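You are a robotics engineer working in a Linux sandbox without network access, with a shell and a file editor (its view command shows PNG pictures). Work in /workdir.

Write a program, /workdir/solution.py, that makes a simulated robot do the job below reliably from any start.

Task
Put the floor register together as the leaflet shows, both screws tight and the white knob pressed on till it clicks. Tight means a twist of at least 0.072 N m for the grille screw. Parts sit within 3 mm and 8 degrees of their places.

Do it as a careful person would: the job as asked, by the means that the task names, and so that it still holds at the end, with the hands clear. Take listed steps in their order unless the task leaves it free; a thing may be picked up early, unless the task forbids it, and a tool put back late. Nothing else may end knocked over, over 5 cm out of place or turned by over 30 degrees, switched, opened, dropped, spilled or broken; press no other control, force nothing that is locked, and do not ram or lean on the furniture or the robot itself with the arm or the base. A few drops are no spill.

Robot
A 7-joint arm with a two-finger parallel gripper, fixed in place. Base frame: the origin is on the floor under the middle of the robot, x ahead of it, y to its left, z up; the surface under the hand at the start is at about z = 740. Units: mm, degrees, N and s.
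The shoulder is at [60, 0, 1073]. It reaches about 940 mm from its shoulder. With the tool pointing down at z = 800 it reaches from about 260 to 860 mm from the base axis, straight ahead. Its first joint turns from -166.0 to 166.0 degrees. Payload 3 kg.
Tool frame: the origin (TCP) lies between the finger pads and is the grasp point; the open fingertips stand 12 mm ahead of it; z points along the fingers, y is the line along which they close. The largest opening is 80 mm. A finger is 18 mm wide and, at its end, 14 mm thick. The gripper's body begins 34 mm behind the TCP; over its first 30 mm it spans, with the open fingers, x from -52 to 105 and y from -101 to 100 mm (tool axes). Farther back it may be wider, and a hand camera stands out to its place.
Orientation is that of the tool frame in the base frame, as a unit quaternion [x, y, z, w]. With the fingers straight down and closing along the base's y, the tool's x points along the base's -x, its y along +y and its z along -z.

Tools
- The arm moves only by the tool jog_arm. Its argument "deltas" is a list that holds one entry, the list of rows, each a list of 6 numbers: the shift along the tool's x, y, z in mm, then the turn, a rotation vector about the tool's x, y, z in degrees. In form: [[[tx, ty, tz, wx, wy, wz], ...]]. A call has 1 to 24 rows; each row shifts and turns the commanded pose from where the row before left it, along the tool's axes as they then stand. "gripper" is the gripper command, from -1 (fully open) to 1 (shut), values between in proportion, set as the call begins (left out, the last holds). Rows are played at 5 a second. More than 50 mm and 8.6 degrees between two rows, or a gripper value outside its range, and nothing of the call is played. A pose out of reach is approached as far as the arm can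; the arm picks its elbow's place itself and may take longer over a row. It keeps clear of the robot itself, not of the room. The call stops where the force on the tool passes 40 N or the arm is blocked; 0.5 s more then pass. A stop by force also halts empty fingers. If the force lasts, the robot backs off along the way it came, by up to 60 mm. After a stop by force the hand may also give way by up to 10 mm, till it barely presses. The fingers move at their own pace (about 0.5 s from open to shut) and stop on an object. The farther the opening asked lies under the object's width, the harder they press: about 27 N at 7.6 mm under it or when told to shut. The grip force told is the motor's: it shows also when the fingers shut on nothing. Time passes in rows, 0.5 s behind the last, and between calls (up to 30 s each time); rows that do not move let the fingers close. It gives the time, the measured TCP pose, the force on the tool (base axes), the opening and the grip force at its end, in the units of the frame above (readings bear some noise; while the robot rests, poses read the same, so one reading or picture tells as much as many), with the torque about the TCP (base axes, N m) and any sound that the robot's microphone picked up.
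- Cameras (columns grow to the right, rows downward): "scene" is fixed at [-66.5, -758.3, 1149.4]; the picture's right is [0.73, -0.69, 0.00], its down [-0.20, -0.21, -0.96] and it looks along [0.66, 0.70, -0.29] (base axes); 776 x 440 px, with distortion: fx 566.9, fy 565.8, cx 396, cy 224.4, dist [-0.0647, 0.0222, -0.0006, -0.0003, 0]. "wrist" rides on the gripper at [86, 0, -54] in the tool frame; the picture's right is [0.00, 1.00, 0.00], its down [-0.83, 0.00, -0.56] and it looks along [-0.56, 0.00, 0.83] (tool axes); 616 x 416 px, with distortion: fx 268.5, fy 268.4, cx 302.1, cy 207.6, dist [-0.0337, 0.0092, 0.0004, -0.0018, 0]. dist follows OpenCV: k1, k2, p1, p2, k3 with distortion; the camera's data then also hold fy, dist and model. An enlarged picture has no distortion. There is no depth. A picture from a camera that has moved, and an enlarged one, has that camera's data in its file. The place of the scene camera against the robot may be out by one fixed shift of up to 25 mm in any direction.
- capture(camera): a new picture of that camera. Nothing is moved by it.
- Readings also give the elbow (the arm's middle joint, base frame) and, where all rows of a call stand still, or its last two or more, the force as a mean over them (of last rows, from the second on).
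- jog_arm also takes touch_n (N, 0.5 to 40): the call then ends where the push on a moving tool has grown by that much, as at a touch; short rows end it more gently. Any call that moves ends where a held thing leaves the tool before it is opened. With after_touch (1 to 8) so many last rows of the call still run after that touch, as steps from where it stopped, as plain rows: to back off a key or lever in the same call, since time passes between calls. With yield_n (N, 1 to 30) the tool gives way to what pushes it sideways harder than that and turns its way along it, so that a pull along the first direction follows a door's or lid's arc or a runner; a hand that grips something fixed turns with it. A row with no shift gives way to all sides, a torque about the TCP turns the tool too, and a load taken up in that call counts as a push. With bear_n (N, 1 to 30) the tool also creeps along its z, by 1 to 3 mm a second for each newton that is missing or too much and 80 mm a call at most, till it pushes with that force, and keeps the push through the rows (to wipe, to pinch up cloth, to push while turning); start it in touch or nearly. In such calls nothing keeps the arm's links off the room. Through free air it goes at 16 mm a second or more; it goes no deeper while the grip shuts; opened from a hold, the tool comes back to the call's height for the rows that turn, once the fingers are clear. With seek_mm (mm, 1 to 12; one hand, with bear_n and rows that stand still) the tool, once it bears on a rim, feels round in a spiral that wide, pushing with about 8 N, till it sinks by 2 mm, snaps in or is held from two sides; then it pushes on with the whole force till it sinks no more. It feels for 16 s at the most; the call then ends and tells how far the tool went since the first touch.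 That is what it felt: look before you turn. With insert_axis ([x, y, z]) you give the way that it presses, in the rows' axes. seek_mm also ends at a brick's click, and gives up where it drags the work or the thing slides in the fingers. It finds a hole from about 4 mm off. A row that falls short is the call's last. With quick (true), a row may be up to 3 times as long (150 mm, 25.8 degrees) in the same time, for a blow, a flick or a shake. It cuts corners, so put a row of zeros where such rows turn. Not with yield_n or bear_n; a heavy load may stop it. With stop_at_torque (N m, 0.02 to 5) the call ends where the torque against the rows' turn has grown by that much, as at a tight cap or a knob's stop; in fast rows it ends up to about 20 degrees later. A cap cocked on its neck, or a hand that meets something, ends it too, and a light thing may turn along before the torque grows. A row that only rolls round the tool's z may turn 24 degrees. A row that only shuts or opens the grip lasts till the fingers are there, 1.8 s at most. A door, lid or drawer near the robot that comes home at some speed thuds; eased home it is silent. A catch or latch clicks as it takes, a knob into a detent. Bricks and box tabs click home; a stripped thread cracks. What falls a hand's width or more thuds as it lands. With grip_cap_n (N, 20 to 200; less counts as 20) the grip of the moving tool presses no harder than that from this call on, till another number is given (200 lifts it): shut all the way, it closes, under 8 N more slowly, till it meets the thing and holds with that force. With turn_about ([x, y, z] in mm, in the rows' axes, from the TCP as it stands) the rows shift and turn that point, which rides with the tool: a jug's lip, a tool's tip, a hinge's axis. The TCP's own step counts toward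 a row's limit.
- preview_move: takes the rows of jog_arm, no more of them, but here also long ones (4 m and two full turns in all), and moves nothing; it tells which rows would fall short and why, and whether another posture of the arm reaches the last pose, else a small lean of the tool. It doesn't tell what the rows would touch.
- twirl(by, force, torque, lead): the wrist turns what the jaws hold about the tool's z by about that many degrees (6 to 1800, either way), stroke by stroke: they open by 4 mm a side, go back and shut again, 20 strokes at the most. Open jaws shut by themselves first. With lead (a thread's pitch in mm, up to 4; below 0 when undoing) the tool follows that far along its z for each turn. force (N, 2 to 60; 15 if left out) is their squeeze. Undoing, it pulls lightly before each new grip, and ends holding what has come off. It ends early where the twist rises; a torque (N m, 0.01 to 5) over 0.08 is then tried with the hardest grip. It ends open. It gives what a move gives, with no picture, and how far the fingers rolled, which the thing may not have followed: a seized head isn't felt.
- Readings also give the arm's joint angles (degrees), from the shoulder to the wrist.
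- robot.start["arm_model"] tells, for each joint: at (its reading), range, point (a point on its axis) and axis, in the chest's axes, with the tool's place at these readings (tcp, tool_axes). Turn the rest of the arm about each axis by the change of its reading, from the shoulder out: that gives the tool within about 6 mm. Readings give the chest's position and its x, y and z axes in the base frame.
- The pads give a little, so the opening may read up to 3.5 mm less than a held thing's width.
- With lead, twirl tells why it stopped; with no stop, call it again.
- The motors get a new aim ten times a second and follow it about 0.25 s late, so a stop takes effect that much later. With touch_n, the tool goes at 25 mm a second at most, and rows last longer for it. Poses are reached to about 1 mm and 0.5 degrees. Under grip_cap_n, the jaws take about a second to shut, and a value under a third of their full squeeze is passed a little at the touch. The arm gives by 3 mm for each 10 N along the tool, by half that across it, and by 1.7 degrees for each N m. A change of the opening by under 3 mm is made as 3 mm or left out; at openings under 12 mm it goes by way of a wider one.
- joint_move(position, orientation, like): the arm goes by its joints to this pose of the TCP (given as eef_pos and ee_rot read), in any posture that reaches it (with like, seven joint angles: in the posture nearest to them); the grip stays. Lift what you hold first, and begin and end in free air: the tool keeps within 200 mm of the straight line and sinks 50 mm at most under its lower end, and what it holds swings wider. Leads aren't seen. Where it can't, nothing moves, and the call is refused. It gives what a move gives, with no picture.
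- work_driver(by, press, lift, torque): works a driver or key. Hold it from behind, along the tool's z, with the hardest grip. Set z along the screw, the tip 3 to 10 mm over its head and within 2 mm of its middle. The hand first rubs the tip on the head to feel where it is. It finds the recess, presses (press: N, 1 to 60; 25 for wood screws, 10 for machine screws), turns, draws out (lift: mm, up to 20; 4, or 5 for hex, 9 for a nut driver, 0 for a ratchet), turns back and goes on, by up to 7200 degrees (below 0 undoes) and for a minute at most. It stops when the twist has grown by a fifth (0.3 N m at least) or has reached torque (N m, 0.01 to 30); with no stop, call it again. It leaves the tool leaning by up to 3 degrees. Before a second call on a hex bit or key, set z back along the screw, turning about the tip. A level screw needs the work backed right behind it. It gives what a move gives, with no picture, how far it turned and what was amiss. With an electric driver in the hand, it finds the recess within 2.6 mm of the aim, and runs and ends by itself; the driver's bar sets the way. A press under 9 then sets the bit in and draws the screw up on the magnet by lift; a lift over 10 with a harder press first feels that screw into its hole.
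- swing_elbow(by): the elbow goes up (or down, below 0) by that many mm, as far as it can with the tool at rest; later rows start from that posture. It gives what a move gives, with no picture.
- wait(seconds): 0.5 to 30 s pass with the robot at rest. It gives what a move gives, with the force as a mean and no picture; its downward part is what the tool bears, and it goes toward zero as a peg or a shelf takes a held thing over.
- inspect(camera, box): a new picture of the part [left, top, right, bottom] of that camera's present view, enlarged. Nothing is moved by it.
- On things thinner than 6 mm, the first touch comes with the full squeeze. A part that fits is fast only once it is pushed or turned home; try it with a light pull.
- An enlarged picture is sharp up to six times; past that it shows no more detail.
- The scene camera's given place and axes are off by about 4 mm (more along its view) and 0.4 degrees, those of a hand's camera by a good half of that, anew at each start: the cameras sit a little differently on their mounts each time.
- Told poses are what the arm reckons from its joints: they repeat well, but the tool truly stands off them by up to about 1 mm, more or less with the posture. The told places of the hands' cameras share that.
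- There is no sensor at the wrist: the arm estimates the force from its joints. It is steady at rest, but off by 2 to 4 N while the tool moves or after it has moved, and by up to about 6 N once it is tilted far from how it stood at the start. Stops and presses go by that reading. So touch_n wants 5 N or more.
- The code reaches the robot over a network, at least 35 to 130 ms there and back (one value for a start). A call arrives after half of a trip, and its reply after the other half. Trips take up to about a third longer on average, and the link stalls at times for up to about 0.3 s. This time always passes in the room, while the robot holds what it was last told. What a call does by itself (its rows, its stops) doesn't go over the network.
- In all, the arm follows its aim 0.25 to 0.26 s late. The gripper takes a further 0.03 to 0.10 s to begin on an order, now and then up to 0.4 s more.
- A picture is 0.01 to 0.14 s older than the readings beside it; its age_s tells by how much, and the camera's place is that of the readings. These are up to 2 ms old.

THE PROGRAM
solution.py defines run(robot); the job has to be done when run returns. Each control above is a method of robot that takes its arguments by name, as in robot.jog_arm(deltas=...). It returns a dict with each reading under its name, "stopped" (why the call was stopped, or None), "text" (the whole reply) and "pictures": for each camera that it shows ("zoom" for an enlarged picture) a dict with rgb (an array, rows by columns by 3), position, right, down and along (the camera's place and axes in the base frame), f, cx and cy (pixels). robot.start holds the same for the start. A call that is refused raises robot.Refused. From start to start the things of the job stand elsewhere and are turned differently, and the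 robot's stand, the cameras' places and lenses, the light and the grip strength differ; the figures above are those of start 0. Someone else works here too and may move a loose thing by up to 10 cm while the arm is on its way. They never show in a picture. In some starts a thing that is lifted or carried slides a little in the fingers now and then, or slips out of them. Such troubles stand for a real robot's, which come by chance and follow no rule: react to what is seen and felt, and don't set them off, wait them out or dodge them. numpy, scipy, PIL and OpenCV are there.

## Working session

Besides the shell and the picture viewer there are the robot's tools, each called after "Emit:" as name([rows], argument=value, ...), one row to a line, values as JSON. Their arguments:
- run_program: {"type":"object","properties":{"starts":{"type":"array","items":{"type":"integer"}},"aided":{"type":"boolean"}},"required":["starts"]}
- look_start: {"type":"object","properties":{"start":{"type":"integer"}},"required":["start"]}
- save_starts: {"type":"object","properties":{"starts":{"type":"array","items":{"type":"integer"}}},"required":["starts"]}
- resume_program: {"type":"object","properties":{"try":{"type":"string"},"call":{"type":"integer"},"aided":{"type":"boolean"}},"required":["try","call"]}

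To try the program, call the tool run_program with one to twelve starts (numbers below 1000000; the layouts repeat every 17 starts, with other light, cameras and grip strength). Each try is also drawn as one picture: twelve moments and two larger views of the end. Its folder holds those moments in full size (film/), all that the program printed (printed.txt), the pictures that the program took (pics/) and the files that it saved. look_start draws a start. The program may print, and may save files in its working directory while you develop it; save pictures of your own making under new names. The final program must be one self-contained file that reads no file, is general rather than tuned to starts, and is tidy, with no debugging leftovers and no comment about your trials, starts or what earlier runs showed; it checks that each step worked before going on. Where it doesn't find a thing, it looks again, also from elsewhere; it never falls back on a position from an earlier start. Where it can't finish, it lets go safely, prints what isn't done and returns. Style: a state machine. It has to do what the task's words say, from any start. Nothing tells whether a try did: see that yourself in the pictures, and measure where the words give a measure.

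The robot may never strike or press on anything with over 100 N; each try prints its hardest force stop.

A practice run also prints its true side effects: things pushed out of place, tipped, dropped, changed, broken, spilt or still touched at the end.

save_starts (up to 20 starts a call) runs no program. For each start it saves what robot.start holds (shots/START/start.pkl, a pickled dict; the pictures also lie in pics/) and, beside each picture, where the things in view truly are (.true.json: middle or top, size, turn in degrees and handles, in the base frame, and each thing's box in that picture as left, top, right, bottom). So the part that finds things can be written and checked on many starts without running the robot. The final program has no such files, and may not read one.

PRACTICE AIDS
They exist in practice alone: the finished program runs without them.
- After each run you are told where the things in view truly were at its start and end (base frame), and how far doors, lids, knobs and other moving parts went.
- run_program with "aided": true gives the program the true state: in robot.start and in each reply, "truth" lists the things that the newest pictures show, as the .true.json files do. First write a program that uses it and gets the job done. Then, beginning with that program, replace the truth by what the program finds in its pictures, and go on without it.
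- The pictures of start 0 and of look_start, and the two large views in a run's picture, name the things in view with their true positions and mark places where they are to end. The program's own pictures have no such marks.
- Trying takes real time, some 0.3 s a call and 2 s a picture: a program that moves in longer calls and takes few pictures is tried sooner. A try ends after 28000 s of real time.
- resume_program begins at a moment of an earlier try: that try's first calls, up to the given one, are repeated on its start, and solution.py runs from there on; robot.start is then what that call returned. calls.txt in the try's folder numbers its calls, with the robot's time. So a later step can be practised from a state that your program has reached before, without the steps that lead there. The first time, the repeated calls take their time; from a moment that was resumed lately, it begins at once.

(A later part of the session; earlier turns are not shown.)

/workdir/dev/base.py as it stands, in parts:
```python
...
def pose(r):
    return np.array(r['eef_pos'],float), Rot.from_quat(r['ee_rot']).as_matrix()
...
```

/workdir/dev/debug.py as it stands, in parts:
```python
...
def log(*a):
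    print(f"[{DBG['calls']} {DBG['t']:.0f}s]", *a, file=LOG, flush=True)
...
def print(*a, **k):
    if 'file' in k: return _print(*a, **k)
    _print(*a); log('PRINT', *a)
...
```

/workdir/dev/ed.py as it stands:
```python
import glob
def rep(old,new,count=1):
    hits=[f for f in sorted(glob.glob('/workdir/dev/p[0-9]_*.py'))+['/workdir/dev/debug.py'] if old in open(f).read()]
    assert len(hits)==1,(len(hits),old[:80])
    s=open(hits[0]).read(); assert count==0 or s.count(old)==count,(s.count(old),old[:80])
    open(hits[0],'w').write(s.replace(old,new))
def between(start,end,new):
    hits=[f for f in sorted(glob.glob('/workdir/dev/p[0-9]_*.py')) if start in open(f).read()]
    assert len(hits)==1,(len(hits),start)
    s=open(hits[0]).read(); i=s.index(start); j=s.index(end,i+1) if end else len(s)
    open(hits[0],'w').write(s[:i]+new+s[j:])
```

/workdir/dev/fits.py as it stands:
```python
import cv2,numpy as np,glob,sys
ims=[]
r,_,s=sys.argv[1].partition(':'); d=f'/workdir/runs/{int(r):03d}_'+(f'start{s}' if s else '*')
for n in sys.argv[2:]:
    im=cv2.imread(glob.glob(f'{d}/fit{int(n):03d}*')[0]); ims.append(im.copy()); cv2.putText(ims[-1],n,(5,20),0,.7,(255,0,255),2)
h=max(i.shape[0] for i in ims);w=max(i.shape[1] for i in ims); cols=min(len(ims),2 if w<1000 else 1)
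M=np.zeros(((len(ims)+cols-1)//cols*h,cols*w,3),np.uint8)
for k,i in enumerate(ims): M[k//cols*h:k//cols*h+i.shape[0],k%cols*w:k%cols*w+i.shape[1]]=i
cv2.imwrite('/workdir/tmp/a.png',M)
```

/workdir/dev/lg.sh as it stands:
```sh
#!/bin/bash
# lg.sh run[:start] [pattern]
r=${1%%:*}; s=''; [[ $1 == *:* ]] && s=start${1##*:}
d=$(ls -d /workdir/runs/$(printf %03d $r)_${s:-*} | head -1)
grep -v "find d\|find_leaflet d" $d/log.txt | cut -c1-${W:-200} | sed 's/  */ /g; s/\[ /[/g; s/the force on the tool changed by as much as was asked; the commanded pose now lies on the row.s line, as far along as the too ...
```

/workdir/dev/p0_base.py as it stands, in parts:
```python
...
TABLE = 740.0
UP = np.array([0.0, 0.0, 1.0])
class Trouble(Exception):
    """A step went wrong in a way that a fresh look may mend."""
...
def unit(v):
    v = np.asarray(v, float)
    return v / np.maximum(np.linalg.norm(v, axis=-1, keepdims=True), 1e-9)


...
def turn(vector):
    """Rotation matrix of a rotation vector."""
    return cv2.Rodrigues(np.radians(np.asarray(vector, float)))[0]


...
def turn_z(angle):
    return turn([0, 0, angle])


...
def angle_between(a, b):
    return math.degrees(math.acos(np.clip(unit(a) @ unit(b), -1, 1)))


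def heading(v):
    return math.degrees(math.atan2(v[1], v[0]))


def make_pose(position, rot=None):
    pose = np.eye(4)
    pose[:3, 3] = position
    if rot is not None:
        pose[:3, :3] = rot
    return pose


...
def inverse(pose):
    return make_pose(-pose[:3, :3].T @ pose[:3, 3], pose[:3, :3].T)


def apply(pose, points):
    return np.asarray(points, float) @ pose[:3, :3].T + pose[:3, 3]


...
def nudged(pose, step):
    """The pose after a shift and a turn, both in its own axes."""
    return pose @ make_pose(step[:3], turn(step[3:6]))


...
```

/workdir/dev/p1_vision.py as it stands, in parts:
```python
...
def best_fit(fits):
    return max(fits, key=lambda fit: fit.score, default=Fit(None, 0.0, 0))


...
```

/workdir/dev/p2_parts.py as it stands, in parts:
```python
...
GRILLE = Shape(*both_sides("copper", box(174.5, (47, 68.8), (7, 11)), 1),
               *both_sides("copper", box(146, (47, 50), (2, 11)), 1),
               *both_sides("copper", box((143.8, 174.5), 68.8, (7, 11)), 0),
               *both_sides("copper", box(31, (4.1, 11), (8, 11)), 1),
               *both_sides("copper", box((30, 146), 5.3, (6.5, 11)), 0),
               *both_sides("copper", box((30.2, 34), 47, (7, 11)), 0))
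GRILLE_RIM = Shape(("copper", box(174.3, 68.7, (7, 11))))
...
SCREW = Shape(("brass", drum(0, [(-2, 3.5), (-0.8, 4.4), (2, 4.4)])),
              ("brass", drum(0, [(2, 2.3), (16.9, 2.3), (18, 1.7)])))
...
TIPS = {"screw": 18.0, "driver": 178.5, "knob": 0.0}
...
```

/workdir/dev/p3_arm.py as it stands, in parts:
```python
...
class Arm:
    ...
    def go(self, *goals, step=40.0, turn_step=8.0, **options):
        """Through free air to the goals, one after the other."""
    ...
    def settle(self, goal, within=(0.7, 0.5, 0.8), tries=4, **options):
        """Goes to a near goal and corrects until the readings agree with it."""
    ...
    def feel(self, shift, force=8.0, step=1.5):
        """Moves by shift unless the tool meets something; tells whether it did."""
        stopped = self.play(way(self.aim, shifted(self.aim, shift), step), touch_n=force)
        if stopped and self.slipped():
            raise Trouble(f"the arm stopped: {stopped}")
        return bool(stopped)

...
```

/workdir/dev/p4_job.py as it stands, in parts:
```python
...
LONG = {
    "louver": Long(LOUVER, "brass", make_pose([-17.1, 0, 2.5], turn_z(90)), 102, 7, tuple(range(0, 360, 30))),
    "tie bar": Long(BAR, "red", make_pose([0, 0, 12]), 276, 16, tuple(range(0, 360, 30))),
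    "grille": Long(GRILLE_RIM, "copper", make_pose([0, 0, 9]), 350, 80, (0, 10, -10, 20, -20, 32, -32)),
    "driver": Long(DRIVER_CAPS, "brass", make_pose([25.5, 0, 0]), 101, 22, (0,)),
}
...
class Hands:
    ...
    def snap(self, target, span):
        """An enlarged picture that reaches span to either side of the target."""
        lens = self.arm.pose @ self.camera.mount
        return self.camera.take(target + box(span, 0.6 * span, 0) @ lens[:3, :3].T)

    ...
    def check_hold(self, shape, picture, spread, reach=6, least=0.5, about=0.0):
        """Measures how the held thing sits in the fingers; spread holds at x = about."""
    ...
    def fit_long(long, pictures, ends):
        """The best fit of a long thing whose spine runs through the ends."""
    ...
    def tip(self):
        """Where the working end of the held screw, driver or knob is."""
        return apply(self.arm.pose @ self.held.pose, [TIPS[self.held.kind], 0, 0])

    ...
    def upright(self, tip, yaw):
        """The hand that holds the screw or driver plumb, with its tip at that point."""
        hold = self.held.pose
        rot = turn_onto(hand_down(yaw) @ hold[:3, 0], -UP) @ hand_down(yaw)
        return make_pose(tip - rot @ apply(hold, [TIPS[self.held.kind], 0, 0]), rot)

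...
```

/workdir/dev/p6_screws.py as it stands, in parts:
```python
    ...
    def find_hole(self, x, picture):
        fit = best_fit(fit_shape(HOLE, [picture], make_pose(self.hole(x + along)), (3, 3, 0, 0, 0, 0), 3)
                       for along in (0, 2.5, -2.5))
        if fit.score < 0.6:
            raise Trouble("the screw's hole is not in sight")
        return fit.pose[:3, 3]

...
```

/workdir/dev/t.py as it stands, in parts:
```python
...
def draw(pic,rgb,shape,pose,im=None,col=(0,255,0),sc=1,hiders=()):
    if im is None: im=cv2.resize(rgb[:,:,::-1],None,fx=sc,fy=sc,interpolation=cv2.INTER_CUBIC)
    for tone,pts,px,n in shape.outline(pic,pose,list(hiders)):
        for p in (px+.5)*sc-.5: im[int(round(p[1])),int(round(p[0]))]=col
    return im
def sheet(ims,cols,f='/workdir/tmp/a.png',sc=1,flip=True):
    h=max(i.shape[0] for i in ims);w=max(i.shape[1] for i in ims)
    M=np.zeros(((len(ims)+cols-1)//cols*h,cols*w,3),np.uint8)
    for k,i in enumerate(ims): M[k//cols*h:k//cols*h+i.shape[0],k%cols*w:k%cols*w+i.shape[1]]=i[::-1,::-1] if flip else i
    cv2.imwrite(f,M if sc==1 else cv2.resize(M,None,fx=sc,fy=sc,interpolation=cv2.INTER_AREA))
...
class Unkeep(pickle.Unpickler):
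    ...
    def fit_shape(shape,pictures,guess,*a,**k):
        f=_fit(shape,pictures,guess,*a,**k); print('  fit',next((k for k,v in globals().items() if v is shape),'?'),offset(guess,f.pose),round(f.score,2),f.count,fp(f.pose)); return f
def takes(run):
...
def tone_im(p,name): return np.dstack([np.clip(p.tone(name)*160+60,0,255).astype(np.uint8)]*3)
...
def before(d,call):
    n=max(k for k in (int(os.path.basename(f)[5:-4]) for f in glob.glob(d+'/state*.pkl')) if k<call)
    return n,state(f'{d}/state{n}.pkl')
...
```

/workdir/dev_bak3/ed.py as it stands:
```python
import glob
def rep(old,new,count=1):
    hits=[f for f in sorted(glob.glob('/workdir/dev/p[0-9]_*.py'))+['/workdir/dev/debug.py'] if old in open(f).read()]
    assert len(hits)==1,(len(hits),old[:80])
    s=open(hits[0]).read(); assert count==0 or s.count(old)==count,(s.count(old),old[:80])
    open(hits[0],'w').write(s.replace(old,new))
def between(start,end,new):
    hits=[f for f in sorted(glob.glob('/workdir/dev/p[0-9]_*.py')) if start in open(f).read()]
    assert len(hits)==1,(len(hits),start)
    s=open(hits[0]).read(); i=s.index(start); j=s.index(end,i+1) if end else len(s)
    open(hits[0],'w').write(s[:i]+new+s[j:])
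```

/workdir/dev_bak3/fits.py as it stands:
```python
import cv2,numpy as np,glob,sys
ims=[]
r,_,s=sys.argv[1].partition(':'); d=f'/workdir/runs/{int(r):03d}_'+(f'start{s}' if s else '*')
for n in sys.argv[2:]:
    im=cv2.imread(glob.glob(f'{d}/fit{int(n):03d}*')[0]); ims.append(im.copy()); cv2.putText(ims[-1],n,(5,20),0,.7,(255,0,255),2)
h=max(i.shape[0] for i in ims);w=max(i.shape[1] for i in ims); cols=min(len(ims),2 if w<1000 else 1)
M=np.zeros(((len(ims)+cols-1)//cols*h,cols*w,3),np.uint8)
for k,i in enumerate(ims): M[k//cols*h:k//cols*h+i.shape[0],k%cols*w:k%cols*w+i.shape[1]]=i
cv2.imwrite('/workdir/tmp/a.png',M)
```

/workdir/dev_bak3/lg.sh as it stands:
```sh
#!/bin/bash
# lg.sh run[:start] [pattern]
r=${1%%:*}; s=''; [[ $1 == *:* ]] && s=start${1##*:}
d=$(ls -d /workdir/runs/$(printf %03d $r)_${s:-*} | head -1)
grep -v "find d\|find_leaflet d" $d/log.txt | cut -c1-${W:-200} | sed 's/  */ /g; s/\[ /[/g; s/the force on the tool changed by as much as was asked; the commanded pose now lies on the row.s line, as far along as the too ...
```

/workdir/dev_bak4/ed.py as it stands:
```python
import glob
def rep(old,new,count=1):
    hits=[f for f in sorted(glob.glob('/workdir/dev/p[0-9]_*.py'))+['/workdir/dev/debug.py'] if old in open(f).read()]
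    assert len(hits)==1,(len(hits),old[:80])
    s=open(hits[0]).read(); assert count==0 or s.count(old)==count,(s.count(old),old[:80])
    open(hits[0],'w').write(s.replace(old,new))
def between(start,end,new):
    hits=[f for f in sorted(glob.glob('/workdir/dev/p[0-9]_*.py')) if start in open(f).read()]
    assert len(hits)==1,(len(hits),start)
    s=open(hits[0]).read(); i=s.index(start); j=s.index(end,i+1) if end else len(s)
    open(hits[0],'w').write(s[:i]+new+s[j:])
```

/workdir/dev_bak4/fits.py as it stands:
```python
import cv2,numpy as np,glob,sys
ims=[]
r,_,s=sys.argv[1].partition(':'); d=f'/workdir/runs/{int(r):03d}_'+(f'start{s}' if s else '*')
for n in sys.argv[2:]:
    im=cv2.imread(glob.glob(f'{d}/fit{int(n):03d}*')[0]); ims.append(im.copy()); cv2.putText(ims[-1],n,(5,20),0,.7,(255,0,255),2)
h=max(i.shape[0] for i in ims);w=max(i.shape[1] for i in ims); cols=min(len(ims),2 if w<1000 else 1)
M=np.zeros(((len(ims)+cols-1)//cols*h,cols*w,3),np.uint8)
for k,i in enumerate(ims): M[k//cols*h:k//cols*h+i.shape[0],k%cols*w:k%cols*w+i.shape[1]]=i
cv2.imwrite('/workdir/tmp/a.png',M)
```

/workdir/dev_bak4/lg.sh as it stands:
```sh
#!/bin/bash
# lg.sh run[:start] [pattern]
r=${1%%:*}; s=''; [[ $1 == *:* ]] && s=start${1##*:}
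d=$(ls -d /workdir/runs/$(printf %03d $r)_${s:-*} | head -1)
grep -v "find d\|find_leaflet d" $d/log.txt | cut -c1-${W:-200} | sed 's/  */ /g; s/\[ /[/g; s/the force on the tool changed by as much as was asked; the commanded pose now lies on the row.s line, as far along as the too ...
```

```bash
cd /workdir && for s in 149 151 153 154 155 156 159 160; do echo $s; W=230 dev/lg.sh 46:$s "depth\|HOLE\|CROWN\|check_grille d\|HEAD tighten" | sed 's/.*fit#[0-9]* //; s/\[[01]\.[0-9]*, .*\] d / /; s/ 0\. 0\. 0\. 0\. //; s/n [0-9]* at//' | awk 'NR<=14' | tr '\n' ';' | cut -c1-1100; echo; done; python3 dev/fits.py 46:154 104 107 109 129
```

```text
149
GRILLE_RIM check_grille d [-0.71 0.21 -0.41 0. 0. 0.11] score 1.00  [544.83 101.13 789.59] -89.9;GRILLE_RIM check_grille d [-0.84 0.35 -0.34 0. 0. 0.09] score 1.00  [544.97 101.26 789.66] -89.9;GRILLE_RIM check_grille d [-0.99 0.32 -0.33 0. 0. 0.11] score 1.00  [544.94 101.41 789.67] -89.9;GRILLE_RIM check_grille d [0.15 0.2 -0.25 0. 0. -0.13] score 1.00  [544.81 100.27 789.75] -90.2;HOLE find_hole [0.15 -1.77] score 0.98  [545.41 261.5 801. ] 0.0;HOLE find_hole [-0.01 -4.11] score 0.98  [545.25 261.66 801. ] 0.0;[409 721s] depth 11.56626742419121 [-0.15 0.58 -11.57];CROWN measure_head [-1.52 0.72 -0.33 0. 0. 0. ] score 1.00  [544.92 262.38 804.52] 0.0;HOLE find_hole [0.7 0.91] score 0.95  [545.07 -61.82 801. ] 0.0;HOLE find_hole [0.82 0.88] score 0.97  [545.19 -61.85 801. ] 0.0;[457 905s] depth 11.60412186198812 [-0.19 -0.19 -11.6 ];CROWN measure_head [-0.67 -1.18 -0.29 0. 0. 0. ] score 1.00  [544.9 -63.02 803.67] 0.0;HEAD tighten_screw d [0. -0.69 -0.88 0. 0. 0. ] score 0.77  [544.02 -63.71 803.67] 0.0;HEAD tighten_screw d [0. -0.53 0.2 0. 0. 0. ] score 1.00  [545.12 261.85 804.52]

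151
GRILLE_RIM check_grille d [-0.34 -0.01 -0.12 0. 0. 0.22] score 1.00  [544.45 50.24 789.88] -89.9;HOLE find_hole [-0.15 0.73] score 0.99  [544.67 -112.03 801. ] 0.0;HOLE find_hole [-0.03 0.44] score 0.97  [544.79 -112.32 801. ] 0.0;[316 538s] depth 9.640703237601997 [-0.03 0.4 -9.64];CROWN measure_head [-0.42 -0.64 -0.22 0. 0. 0. ] score 1.00  [544.58 -112.96 803.42] 0.0;HOLE find_hole [0.31 -1.58] score 0.98  [544.39 211.66 801. ] 0.0;HOLE find_hole [0.08 -1.85] score 0.98  [544.15 211.39 801. ] 0.0;[367 727s] depth 5.121272528626378 [-0.27 0.26 -5.12];HOLE find_hole [-0.04 -1.91] score 0.95  [544.03 211.33 801. ] 0.0;[375 738s] depth 10.94278804320902 [0.24 0.36 -10.94];CROWN measure_head [-2.16 0.83 -0.27 0. 0. 0. ] score 1.00  [543.76 212.16 805.16] 0.0;HEAD tighten_screw d [0. -0.23 -0.55 0. 0. 0. ] score 0.97  [544.03 -113.19 803.42] 0.0;HEAD tighten_screw d [0. -0.62 0.58 0. 0. 0. ] score 1.00  [544.34 211.54 805.16] 0.0;

153
GRILLE_RIM check_grille d [0.48 -0.54 -1. 0. 0. 0.02] score 0.99  [593.48 48.2 789. ] -90.2;HOLE find_hole [1.66 2.27] score 1.00  [594.67 -112.53 801. ] 0.0;HOLE find_hole [1.37 2.03] score 0.97  [594.38 -112.77 801. ] 0.0;[342 594s] depth 7.842436266003006 [0.73 -0.14 -7.84];HOLE find_hole [2.26 -1.23] score 0.73  [595.28 -113.53 801. ] 0.0;[351 606s] depth 11.2003860240103 [-0.33 0.29 -11.2 ];CROWN measure_head [-0.36 -0.43 -0.09 0. 0. 0. ] score 1.00  [595.19 -113.95 803.36] 0.0;HOLE find_hole [0.51 -1.19] score 0.96  [594.47 210.01 801. ] 0.0;HOLE find_hole [0.29 -1.3] score 0.92  [594.25 209.9 801. ] 0.0;[400 796s] depth 6.904460344189147 [-0. 0.88 -6.9 ];HOLE find_hole [0.44 -1.23] score 0.97  [594.39 209.97 801. ] 0.0;[406 805s] depth 11.220704746846991 [-0.19 0.38 -11.22];CROWN measure_head [-1.33 1.89 -0.63 0. 0. 0. ] score 1.00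  [593.76 211.86 804.33] 0.0;HEAD tighten_screw d [0. -0.65 -0.49 0. 0. 0. ] score 0.95  [594.69 -114.6 803.36] 0.0;

154
GRILLE_RIM check_grille d [0.38 -0.57 -0.86 0. 0. -0.02] score 1.00  [543.51 49.37 789.14] -90.1;GRILLE_RIM check_grille d [0.4 -0.69 -0.83 0. 0. -0.02] score 1.00  [543.39 49.35 789.17] -90.1;HOLE find_hole [1.17 1.8] score 0.98  [544.2 -111.85 801. ] 0.0;HOLE find_hole [1.08 1.86] score 0.89  [544.11 -111.79 801. ] 0.0;[645 1206s] depth 6.173792237572798 [0.49 0.08 -6.17];HOLE find_hole [1.23 2.17] score 0.89  [544.25 -111.48 801. ] 0.0;[650 1214s] depth 4.656869063733666 [0.08 0.69 -4.66];HOLE find_hole [1.07 1.82] score 0.90  [544.1 -111.83 801. ] 0.0;[656 1223s] depth 8.761642761929124 [0.49 -1.22 -8.76];HOLE find_hole [1.15 1.44] score 0.89  [544.18 -112.2 801. ] 0.0;[662 1232s] depth 5.854082760237361 [0.05 1.08 -5.85];HOLE find_hole [0.81 1.39] score 0.98  [543.83 -112.26 801. ] 0.0;[667 1238s] depth -0.08242100728250534 [0.45 -1.91 0.08];HOLE find_hole [0.95 1.29] score 0.89  [543.97 -112.36 801. ] 0.0;

155
GRILLE_RIM check_grille d [0.29 0.47 -0.96 0. 0. -0.24] score 1.00  [545.66 149.45 789.04] -90.3;GRILLE_RIM check_grille d [0.05 0.2 -1.04 0. 0. -0.24] score 1.00  [545.4 149.69 788.96] -90.3;HOLE find_hole [0.33 1.98] score 0.95  [544.91 -11.32 801. ] 0.0;HOLE find_hole [0.07 2.19] score 0.90  [544.65 -11.12 801. ] 0.0;[441 777s] depth 6.035332861236725 [0.53 -0.21 -6.04];HOLE find_hole [0.27 2.34] score 1.00  [544.85 -10.97 801. ] 0.0;[447 786s] depth 11.268253266686884 [0.05 -0.61 -11.27];CROWN measure_head [0.11 -1.12 -0.09 0. 0. 0. ] score 1.00  [544.76 -12.09 802.89] 0.0;HOLE find_hole [-1.44 -0.65] score 0.98  [544.78 312.04 801. ] 0.0;HOLE find_hole [-1.29 -0.99] score 0.94  [544.93 311.7 801. ] 0.0;[497 981s] depth 11.778760180577478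 [-0.29 -0.03 -11.78];CROWN measure_head [-1.31 0.79 -0.54 0. 0. 0. ] score 0.88  [544.38 312.49 804.31] 0.0;HEAD tighten_screw d [0. -0.48 -0.13 0. 0. 0. ] score 0.86  [544.63 -12.57 802.89] 0.0;HEAD tighten_screw d [0. 0.84 0.86 0. 0. 0. ] score 1.00  [545.24 313.33 804.31] 0.0;

156
GRILLE_RIM check_grille d [-1.04 -0.63 -0.96 0. 0. -0.05] score 1.00  [420.54 -347.26 789.04] -135.1;GRILLE_RIM check_grille d [-1.09 -0.81 -1.12 0. 0. -0.04] score 1.00  [420.44 -347.11 788.88] -135.0;HOLE find_hole [0.76 -0.67] score 1.00  [305.85 -462.94 801. ] 0.0;HOLE find_hole [1.12 -0.5] score 0.98  [306.2 -462.77 801. ] 0.0;[352 604s] depth 11.62860502571209 [-0.37 -0.88 -11.63];CROWN measure_head [-0.54 -0.95 -1.38 0. 0. 0. ] score 1.00  [304.82 -463.72 803.54] 0.0;HOLE find_hole [-0.84 -2.18] score 0.99  [533.18 -235.88 801. ] 0.0;HOLE find_hole [-0.9 -2.29] score 0.97  [533.12 -235.99 801. ] 0.0;[520 1025s] depth 5.549562601533921 [-0.16 0.33 -5.55];HOLE find_hole [-2.82 -3.99] score 0.81  [532.97 -235.93 801. ] 0.0;[526 1032s] depth 5.583101780077527 [-0.37 -0.38 -5.58];HOLE find_hole [-3.18 -4.16] score 0.83  [532.61 -236.1 801. ] 0.0;[531 1040s] depth 11.453364619391778 [1.29 0.54 -11.45];CROWN measure_head [-1.2 2.46 1.21 0. 0. 0. ] score 1.00  [533.82 -233.64 804.2 ] 0.0;

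159
GRILLE_RIM check_grille d [0.53 -0.3 -0.33 0. 0. -0.1 ] score 1.00  [544.34 48.9 789.67] -90.2;GRILLE_RIM check_grille d [0.83 -0.34 -0.29 0. 0. -0.11] score 1.00  [544.3 48.59 789.71] -90.2;HOLE find_hole [1.42 2.24] score 0.99  [545.07 -112.17 801. ] 0.0;HOLE find_hole [1.42 2.15] score 1.00  [545.07 -112.26 801. ] 0.0;[327 576s] depth 11.374333266116992 [-0.06 -0.83 -11.37];CROWN measure_head [-0.43 -0.14 -0.09 0. 0. 0. ] score 1.00  [544.98 -112.4 803.43] 0.0;HOLE find_hole [0.34 0.11] score 0.94  [545.3 211.7 801. ] 0.0;HOLE find_hole [0.48 -2.66] score 0.92  [545.45 211.42 801. ] 0.0;[378 778s] depth 11.404489576960827 [-0.58 0.84 -11.4 ];CROWN measure_head [3.52 1.73 -0.79 0. 0. 0. ] score 0.89  [544.66 213.16 804.48] 0.0;HEAD tighten_screw d [0. -0.91 -0.46 0. 0. 0. ] score 0.85  [544.52 -113.31 803.43] 0.0;HEAD tighten_screw d [0. -1.21 -0.76 0. 0. 0. ] score 0.68  [544.22 -113.61 803. ] 0.0;HEAD tighten_screw d [0. -1.06 -0.67 0. 0. 0. ] score 0.83  [544.31 -113.46 803. ] 0.0;HEAD tighten_screw d [0. -0.95 1.22 0. 0. 0. ] score 0.93  [545.88 212.21 804.48] 0.0;

160
GRILLE_RIM check_grille d [-0.51 -0.66 -0.54 0. 0. -0.11] score 0.84  [489.76 421.16 789.46] -45.1;HOLE find_hole [1.69 -1.38] score 0.94  [376.31 535.16 801. ] 0.0;HOLE find_hole [1.34 -1.45] score 0.94  [375.96 535.09 801. ] 0.0;[355 610s] depth 11.523244647044294 [0.24 -0.21 -11.52];CROWN measure_head [-1.13 0.52 -0.81 0. 0. 0. ] score 1.00  [375.15 535.61 804.13] 0.0;HOLE find_hole [1.03 0.85] score 0.98  [605.93 306.63 801. ] 0.0;HOLE find_hole [0.93 0.76] score 0.92  [605.83 306.54 801. ] 0.0;[401 791s] depth 11.578295443212596 [0.47 -0.37 -11.58];CROWN measure_head [-1.13 -0.62 0.32 0. 0. 0. ] score 1.00  [606.14 305.93 804.13] 0.0;HEAD tighten_screw d [0. -0.78 -0.51 0. 0. 0. ] score 1.00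  [605.64 305.15 804.13] 0.0;HEAD tighten_screw d [0. -0.04 0.12 0. 0. 0. ] score 1.00  [375.27 535.58 804.13] 0.0;
```

View /workdir/tmp/a.png

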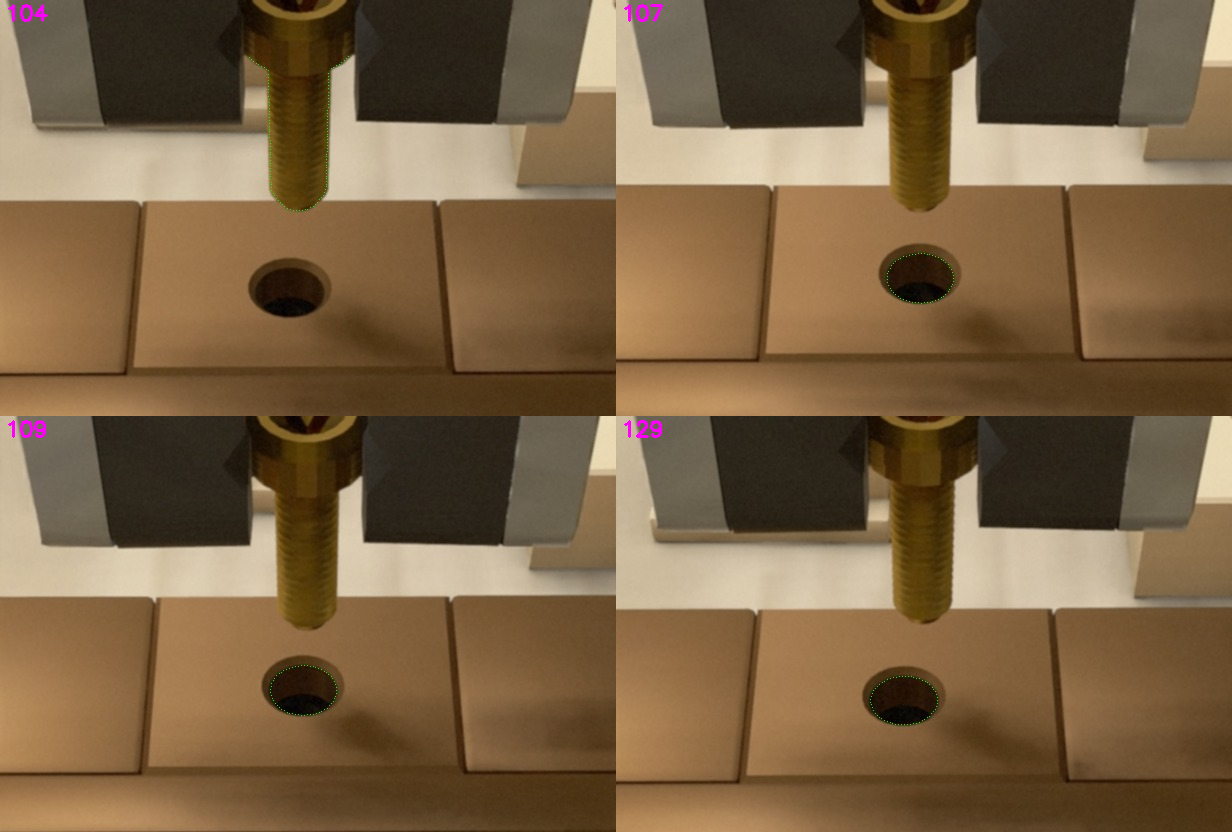

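```bash
cd /workdir && cat > tmp/e1.py <<'E'
exec(open('/workdir/dev/ed.py').read())
between('''        for miss in (0, 0, 1, -1, 2, -2):
            arm.go(self.upright''','''            if depth < 2.5:''','''        for along, aside in ((0.5, 0), (0.5, 0), (1.3, 0), (0.5, 0.9), (0.5, -0.9), (-0.6, 0)):
            arm.go(self.upright(mouth + 9 * UP, yaw), step=5)
            picture = self.snap(mouth + 8 * UP, 26)
            self.check_hold(SCREW, picture, spread, 4, 0.72, TIPS["screw"])
            mouth = self.find_hole(x, picture)
            arm.settle(self.upright(mouth + turn_z(yaw) @ [along, aside, 2.5], yaw), (0.4, 0.4, 1))
            touched = arm.feel(-17 * UP, 5, step=1)
            depth = mouth[2] - self.tip()[2]
            log("depth", depth, (self.tip() - mouth) @ turn_z(yaw))
            if 2.5 < depth < 9:
                arm.feel((depth - 12) * UP, 10, step=1)
                depth = mouth[2] - self.tip()[2]
                log("depth then", depth, (self.tip() - mouth) @ turn_z(yaw))
            if not touched:
                raise Trouble("the screw does not reach its thread")
            if depth > 9:
                break
''')
E
python3 tmp/e1.py; W=260 dev/lg.sh 46:154 "fit_long\|SEARCH" | head -12; cat > tmp/t1.py <<'E'
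exec(open('/workdir/dev/t.py').read())
d='/workdir/runs/046_start154'
T=[p for p in takes(d) if p.step=='find_stray' and p.call<560]
print([p.call for p in T])
pickle.dump([p.call for p in T],open('/workdir/tmp/c.pkl','wb'))
E
python3 tmp/t1.py
```

```text
[259 464s] SEARCH screw [220.25 -124.61 4. ] -> (array([219.41, -124.1 , 3.2 ]), 'x', array([0.43, -0.89, -0.16]), 'z', array([0.09, -0.13, 0.99])) []
[296 531s] fit#76 GRILLE_RIM fit_long[0.58, 0.58, 0.35, 0.35, 0.35] d [13.32 -1.66 2.51 -14.43 10.96 -3.48] score 0.58 n 1028 at [439.85 56.43 779. ] 154.6
[296 531s] SEARCH grille [-12.43 -111.33 99.88] -> (array([-6.48, -104.25, 39. ]), 'x', array([-0.42, -0.88, -0.22]), 'z', array([-0.02, -0.23, 0.97])) []
[319 575s] fit#77 GRILLE_RIM fit_long[0.33, 0.33, 0.33, 0.33, 0.33] d [4.66 -0.49 -3.1 -13.73 2.41 -3.4 ] score 0.33 n 1024 at [451.12 54.2 773.28] 157.3
[328 591s] fit#78 GRILLE_RIM fit_long[0.1, 0.1, 0.09, 0.09, 0.08] d [2.52 0.61 1.87 -4.11 2.53 2.35] score 0.11 n 907 at [564.53 -15.4 791.32] -39.7
[346 627s] fit#79 GRILLE_RIM fit_long[0.34, 0.34, 0.33, 0.33, 0.31] d [7.16 3.17 -3.7 6.37 5.1 -0.38] score 0.34 n 1015 at [447.34 55.58 773.3 ] 156.8
[355 644s] fit#80 GRILLE_RIM fit_long[0.16, 0.16, 0.16, 0.15, 0.15] d [-0.53 -0.16 -2.83 -0.56 -0.29 1.89] score 0.16 n 928 at [473.62 53.23 775.55] 148.9
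[373 676s] fit#81 GRILLE_RIM fit_long[0.59, 0.59, 0.59, 0.59, 0.53] d [-7.8 3.82 4.02 15.12 -12.11 -3.17] score 0.59 n 955 at [447.66 53.63 782.02] -25.2
[373 676s] SEARCH grille [-6.48 -104.25 39. ] -> (array([-3.7 , -96.43, 42.02]), 'x', array([0.41, 0.88, 0.23]), 'z', array([-0.01, -0.25, 0.97])) []
[396 721s] fit#82 GRILLE_RIM fit_long[0.35, 0.35, 0.34, 0.34, 0.34] d [8.44 -2.29 -1.14 -12.41 6.82 -2.43] score 0.35 n 1028 at [444.87 55.62 775.9 ] 155.9
[405 739s] fit#83 GRILLE_RIM fit_long[0.15, 0.14, 0.13, 0.12, 0.08] d [3.51 -6.2 5.84 -2.19 8.38 6.22] score 0.16 n 854 at [469.84 54.51 788.14] -37.9
[423 774s] fit#84 GRILLE_RIM fit_long[0.34, 0.34, 0.34, 0.34, 0.34] d [7.5 -3.7 -5.1 -2.11 6.65 -1.8 ] score 0.34 n 1009 at [444.42 56.64 773.08] 156.2
[253, 256, 259, 281, 284, 287, 290, 293, 296, 304, 307, 310, 313, 316, 319, 322, 325, 328, 331, 334, 337, 340, 343, 346, 349, 352, 355, 358, 361, 364, 367, 370, 373, 381, 384, 387, 390, 393, 396, 399, 402, 405, 408, 411, 414, 417, 420, 423, 426, 429, 432, 435, 438, 441, 444, 447, 450, 459, 462, 465, 468, 471, 474, 477, 480, 483, 486, 489, 492, 495, 498, 501, 504, 507, 510, 513, 516, 519, 536, 539, 542, 545, 548, 551]
```

```bash
cd /workdir && cat > tmp/e1.py <<'E'
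exec(open('/workdir/dev/ed.py').read())
between('''        """The best fit of a long thing whose spine''','''    # -- picking up and putting down''','''        """The best fit of a long thing whose spine runs through the ends."""
        def fit_at(spine):
            fit = fit_shape(long.shape, pictures, spine @ inverse(long.spine), (5, 5, 5, 10, 10, 10),
                            5 + long.length / 50, slack=0.8)
            sunk = apply(fit.pose, long.shape.corners)[:, 2].min() < TABLE - 4
            return fit._replace(score=fit.score + 0.05 * (fit.pose[2, 2] - 1) - 0.5 * sunk)

        spines = []
        for first, last in (ends, ends[::-1]):
            along, unseen = unit(last - first), long.length - np.linalg.norm(last - first)
            rot = turn_z(heading(along)) @ turn([0, angle_between(along, UP) - 90, 0])
            for slide, spin in itertools.product((-0.5, 0, 0.5) if unseen > 8 else (0,), long.spins):
                spines.append(make_pose(ends.mean(0) + slide * unseen * along, rot @ turn([spin, 0, 0])))
        best = best_fit(map(fit_at, spines))
        for _ in range(2):
            best = best_fit([best] + [
                fit_at(nudged(best.pose @ long.spine, [slide * long.length, 0, 0, 0, 0, 0]))
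                for slide in (0, 0.03, -0.03, 0.06, -0.06)])
        return best

''')
E
python3 tmp/e1.py; cat > tmp/t1.py <<'E'
exec(open('/workdir/dev/t.py').read())
d='/workdir/runs/046_start154'
T=[p for p in takes(d) if p.step=='find_stray' and 275<p.call<560]
ims=[]
for last in (296,319,346,373,396,423,519):
    P=[p for p in T if last-7<p.call<=last]; n,job=before(d,last)
    mid=np.array([447,54,780.]); t0=time.time()
    for ends in itertools.islice(job.spines('grille',P,mid,260),1):
        f=job.fit_long(LONG['grille'],P,ends); print(last,len(P),round(f.score,2),f.pose[:3,3],f.pose[:3,0],f.pose[:3,2],round(time.time()-t0,1))
        if last in(296,319): ims+=[draw(p,p.rgb,GRILLE_RIM,f.pose) for p in P[:2]]
sheet(ims,2)
E
python3 tmp/t1.py
```

```text
296 3 0.62 [421.03  65.39 776.  ] [ 0.88 -0.42  0.22] [-0.25 -0.    0.97] 1.2
319 3 0.64 [420.27  66.51 775.87] [ 0.88 -0.42  0.22] [-0.25 -0.    0.97] 2.1
346 3 0.59 [438.2   57.88 779.53] [-0.88  0.41 -0.23] [-0.25  0.01  0.97] 1.0
373 3 0.62 [436.89  58.71 779.24] [-0.88  0.41 -0.23] [-0.25  0.01  0.97] 1.9
396 3 0.62 [420.24  66.41 776.33] [ 0.88 -0.42  0.22] [-0.25  0.    0.97] 1.9
423 3 0.57 [437.96  58.21 780.02] [ 0.88 -0.42  0.23] [-0.25  0.01  0.97] 1.0
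519 3 0.62 [439.29  57.55 780.52] [ 0.88 -0.42  0.23] [-0.25  0.01  0.97] 1.8
```

View /workdir/tmp/a.png

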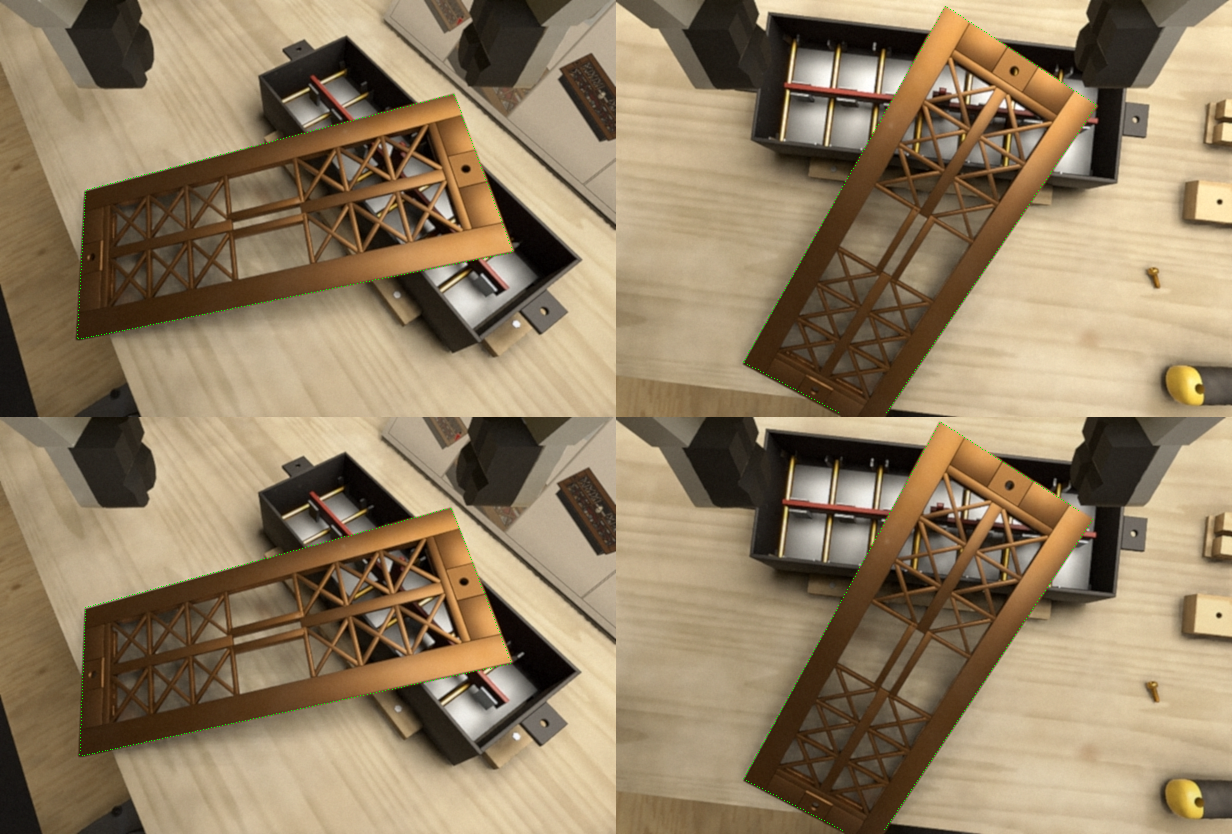

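```bash
cd /workdir && cat > tmp/t1.py <<'E'
exec(open('/workdir/dev/t.py').read())
d='/workdir/runs/046_start154'
T=[p for p in takes(d) if p.step=='find_stray' and 275<p.call<560]
ims=[]
for last in (296,346):
    P=[p for p in T if last-7<p.call<=last]; n,job=before(d,last)
    mid=np.array([447,54,780.]); t0=time.time()
    for ends in itertools.islice(job.spines('grille',P,mid,260),1):
        f=job.fit_long(LONG['grille'],P,ends); print(last,ends,len(P),round(f.score,2),f.pose[:3,3],apply(f.pose,GRILLE_RIM.corners)[:,2].min())
        for s in range(-30,31,10):
            g=fit_shape(GRILLE_RIM,P,nudged(f.pose,[s,0,0,0,0,0]),(5,5,5,10,10,10),12,slack=.8); h=fit_shape(GRILLE,P,g.pose,(5,5,5,10,10,10),5,slack=.8)
            print(s,round(g.score,2),g.pose[:3,3],round(apply(g.pose,GRILLE_RIM.corners)[:,2].min(),1),round(h.score,2),h.pose[:3,3])
        if last==346: ims+=[draw(p,p.rgb,GRILLE_RIM,f.pose) for p in P]+[tone_im(P[0],'copper')]
sheet(ims,2)
E
python3 tmp/t1.py
```

```text
296 [[620.03 -10.01 787.43]
 [294.15 106.61 785.83]] 3 0.62 [421.03  65.39 776.  ] 736.3122177495285
-30 0.58 [390.54  79.77 767.12] 726.7 0.43 [387.28  81.36 766.13]
-20 0.61 [397.46  76.49 768.93] 728.6 0.4 [396.96  76.73 768.57]
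-10 0.63 [420.82  65.48 776.09] 736.3 0.55 [420.79  65.43 775.17]
0 0.62 [420.92  65.44 776.1 ] 736.4 0.54 [420.79  65.43 775.18]
10 0.62 [421.03  65.39 776.12] 736.5 0.54 [420.79  65.43 775.17]
20 0.61 [437.65  57.35 779.53] 739.2 0.4 [437.54  57.4  779.18]
30 0.55 [452.41  50.32 783.42] 742.9 0.39 [453.08  50.01 783.33]
346 [[616.11  -7.35 787.41]
 [285.06 120.39 781.94]] 3 0.59 [438.2   57.88 779.53] 739.3766303712162
-30 0.54 [465.92  44.83 786.94] 746.4 0.32 [465.46  45.1  786.71]
-20 0.53 [455.7   49.63 784.23] 743.7 0.38 [453.34  50.77 783.42]
-10 0.53 [451.53  51.59 783.15] 742.6 0.38 [453.26  50.81 783.38]
0 0.59 [437.8   58.05 779.49] 739.1 0.41 [438.02  57.97 779.26]
10 0.58 [420.63  66.23 776.14] 736.4 0.56 [420.08  66.44 775.  ]
20 0.65 [418.48  67.14 774.45] 734.1 0.55 [420.05  66.45 774.96]
30 0.65 [418.14  67.29 774.34] 733.7 0.56 [420.04  66.46 774.96]
```

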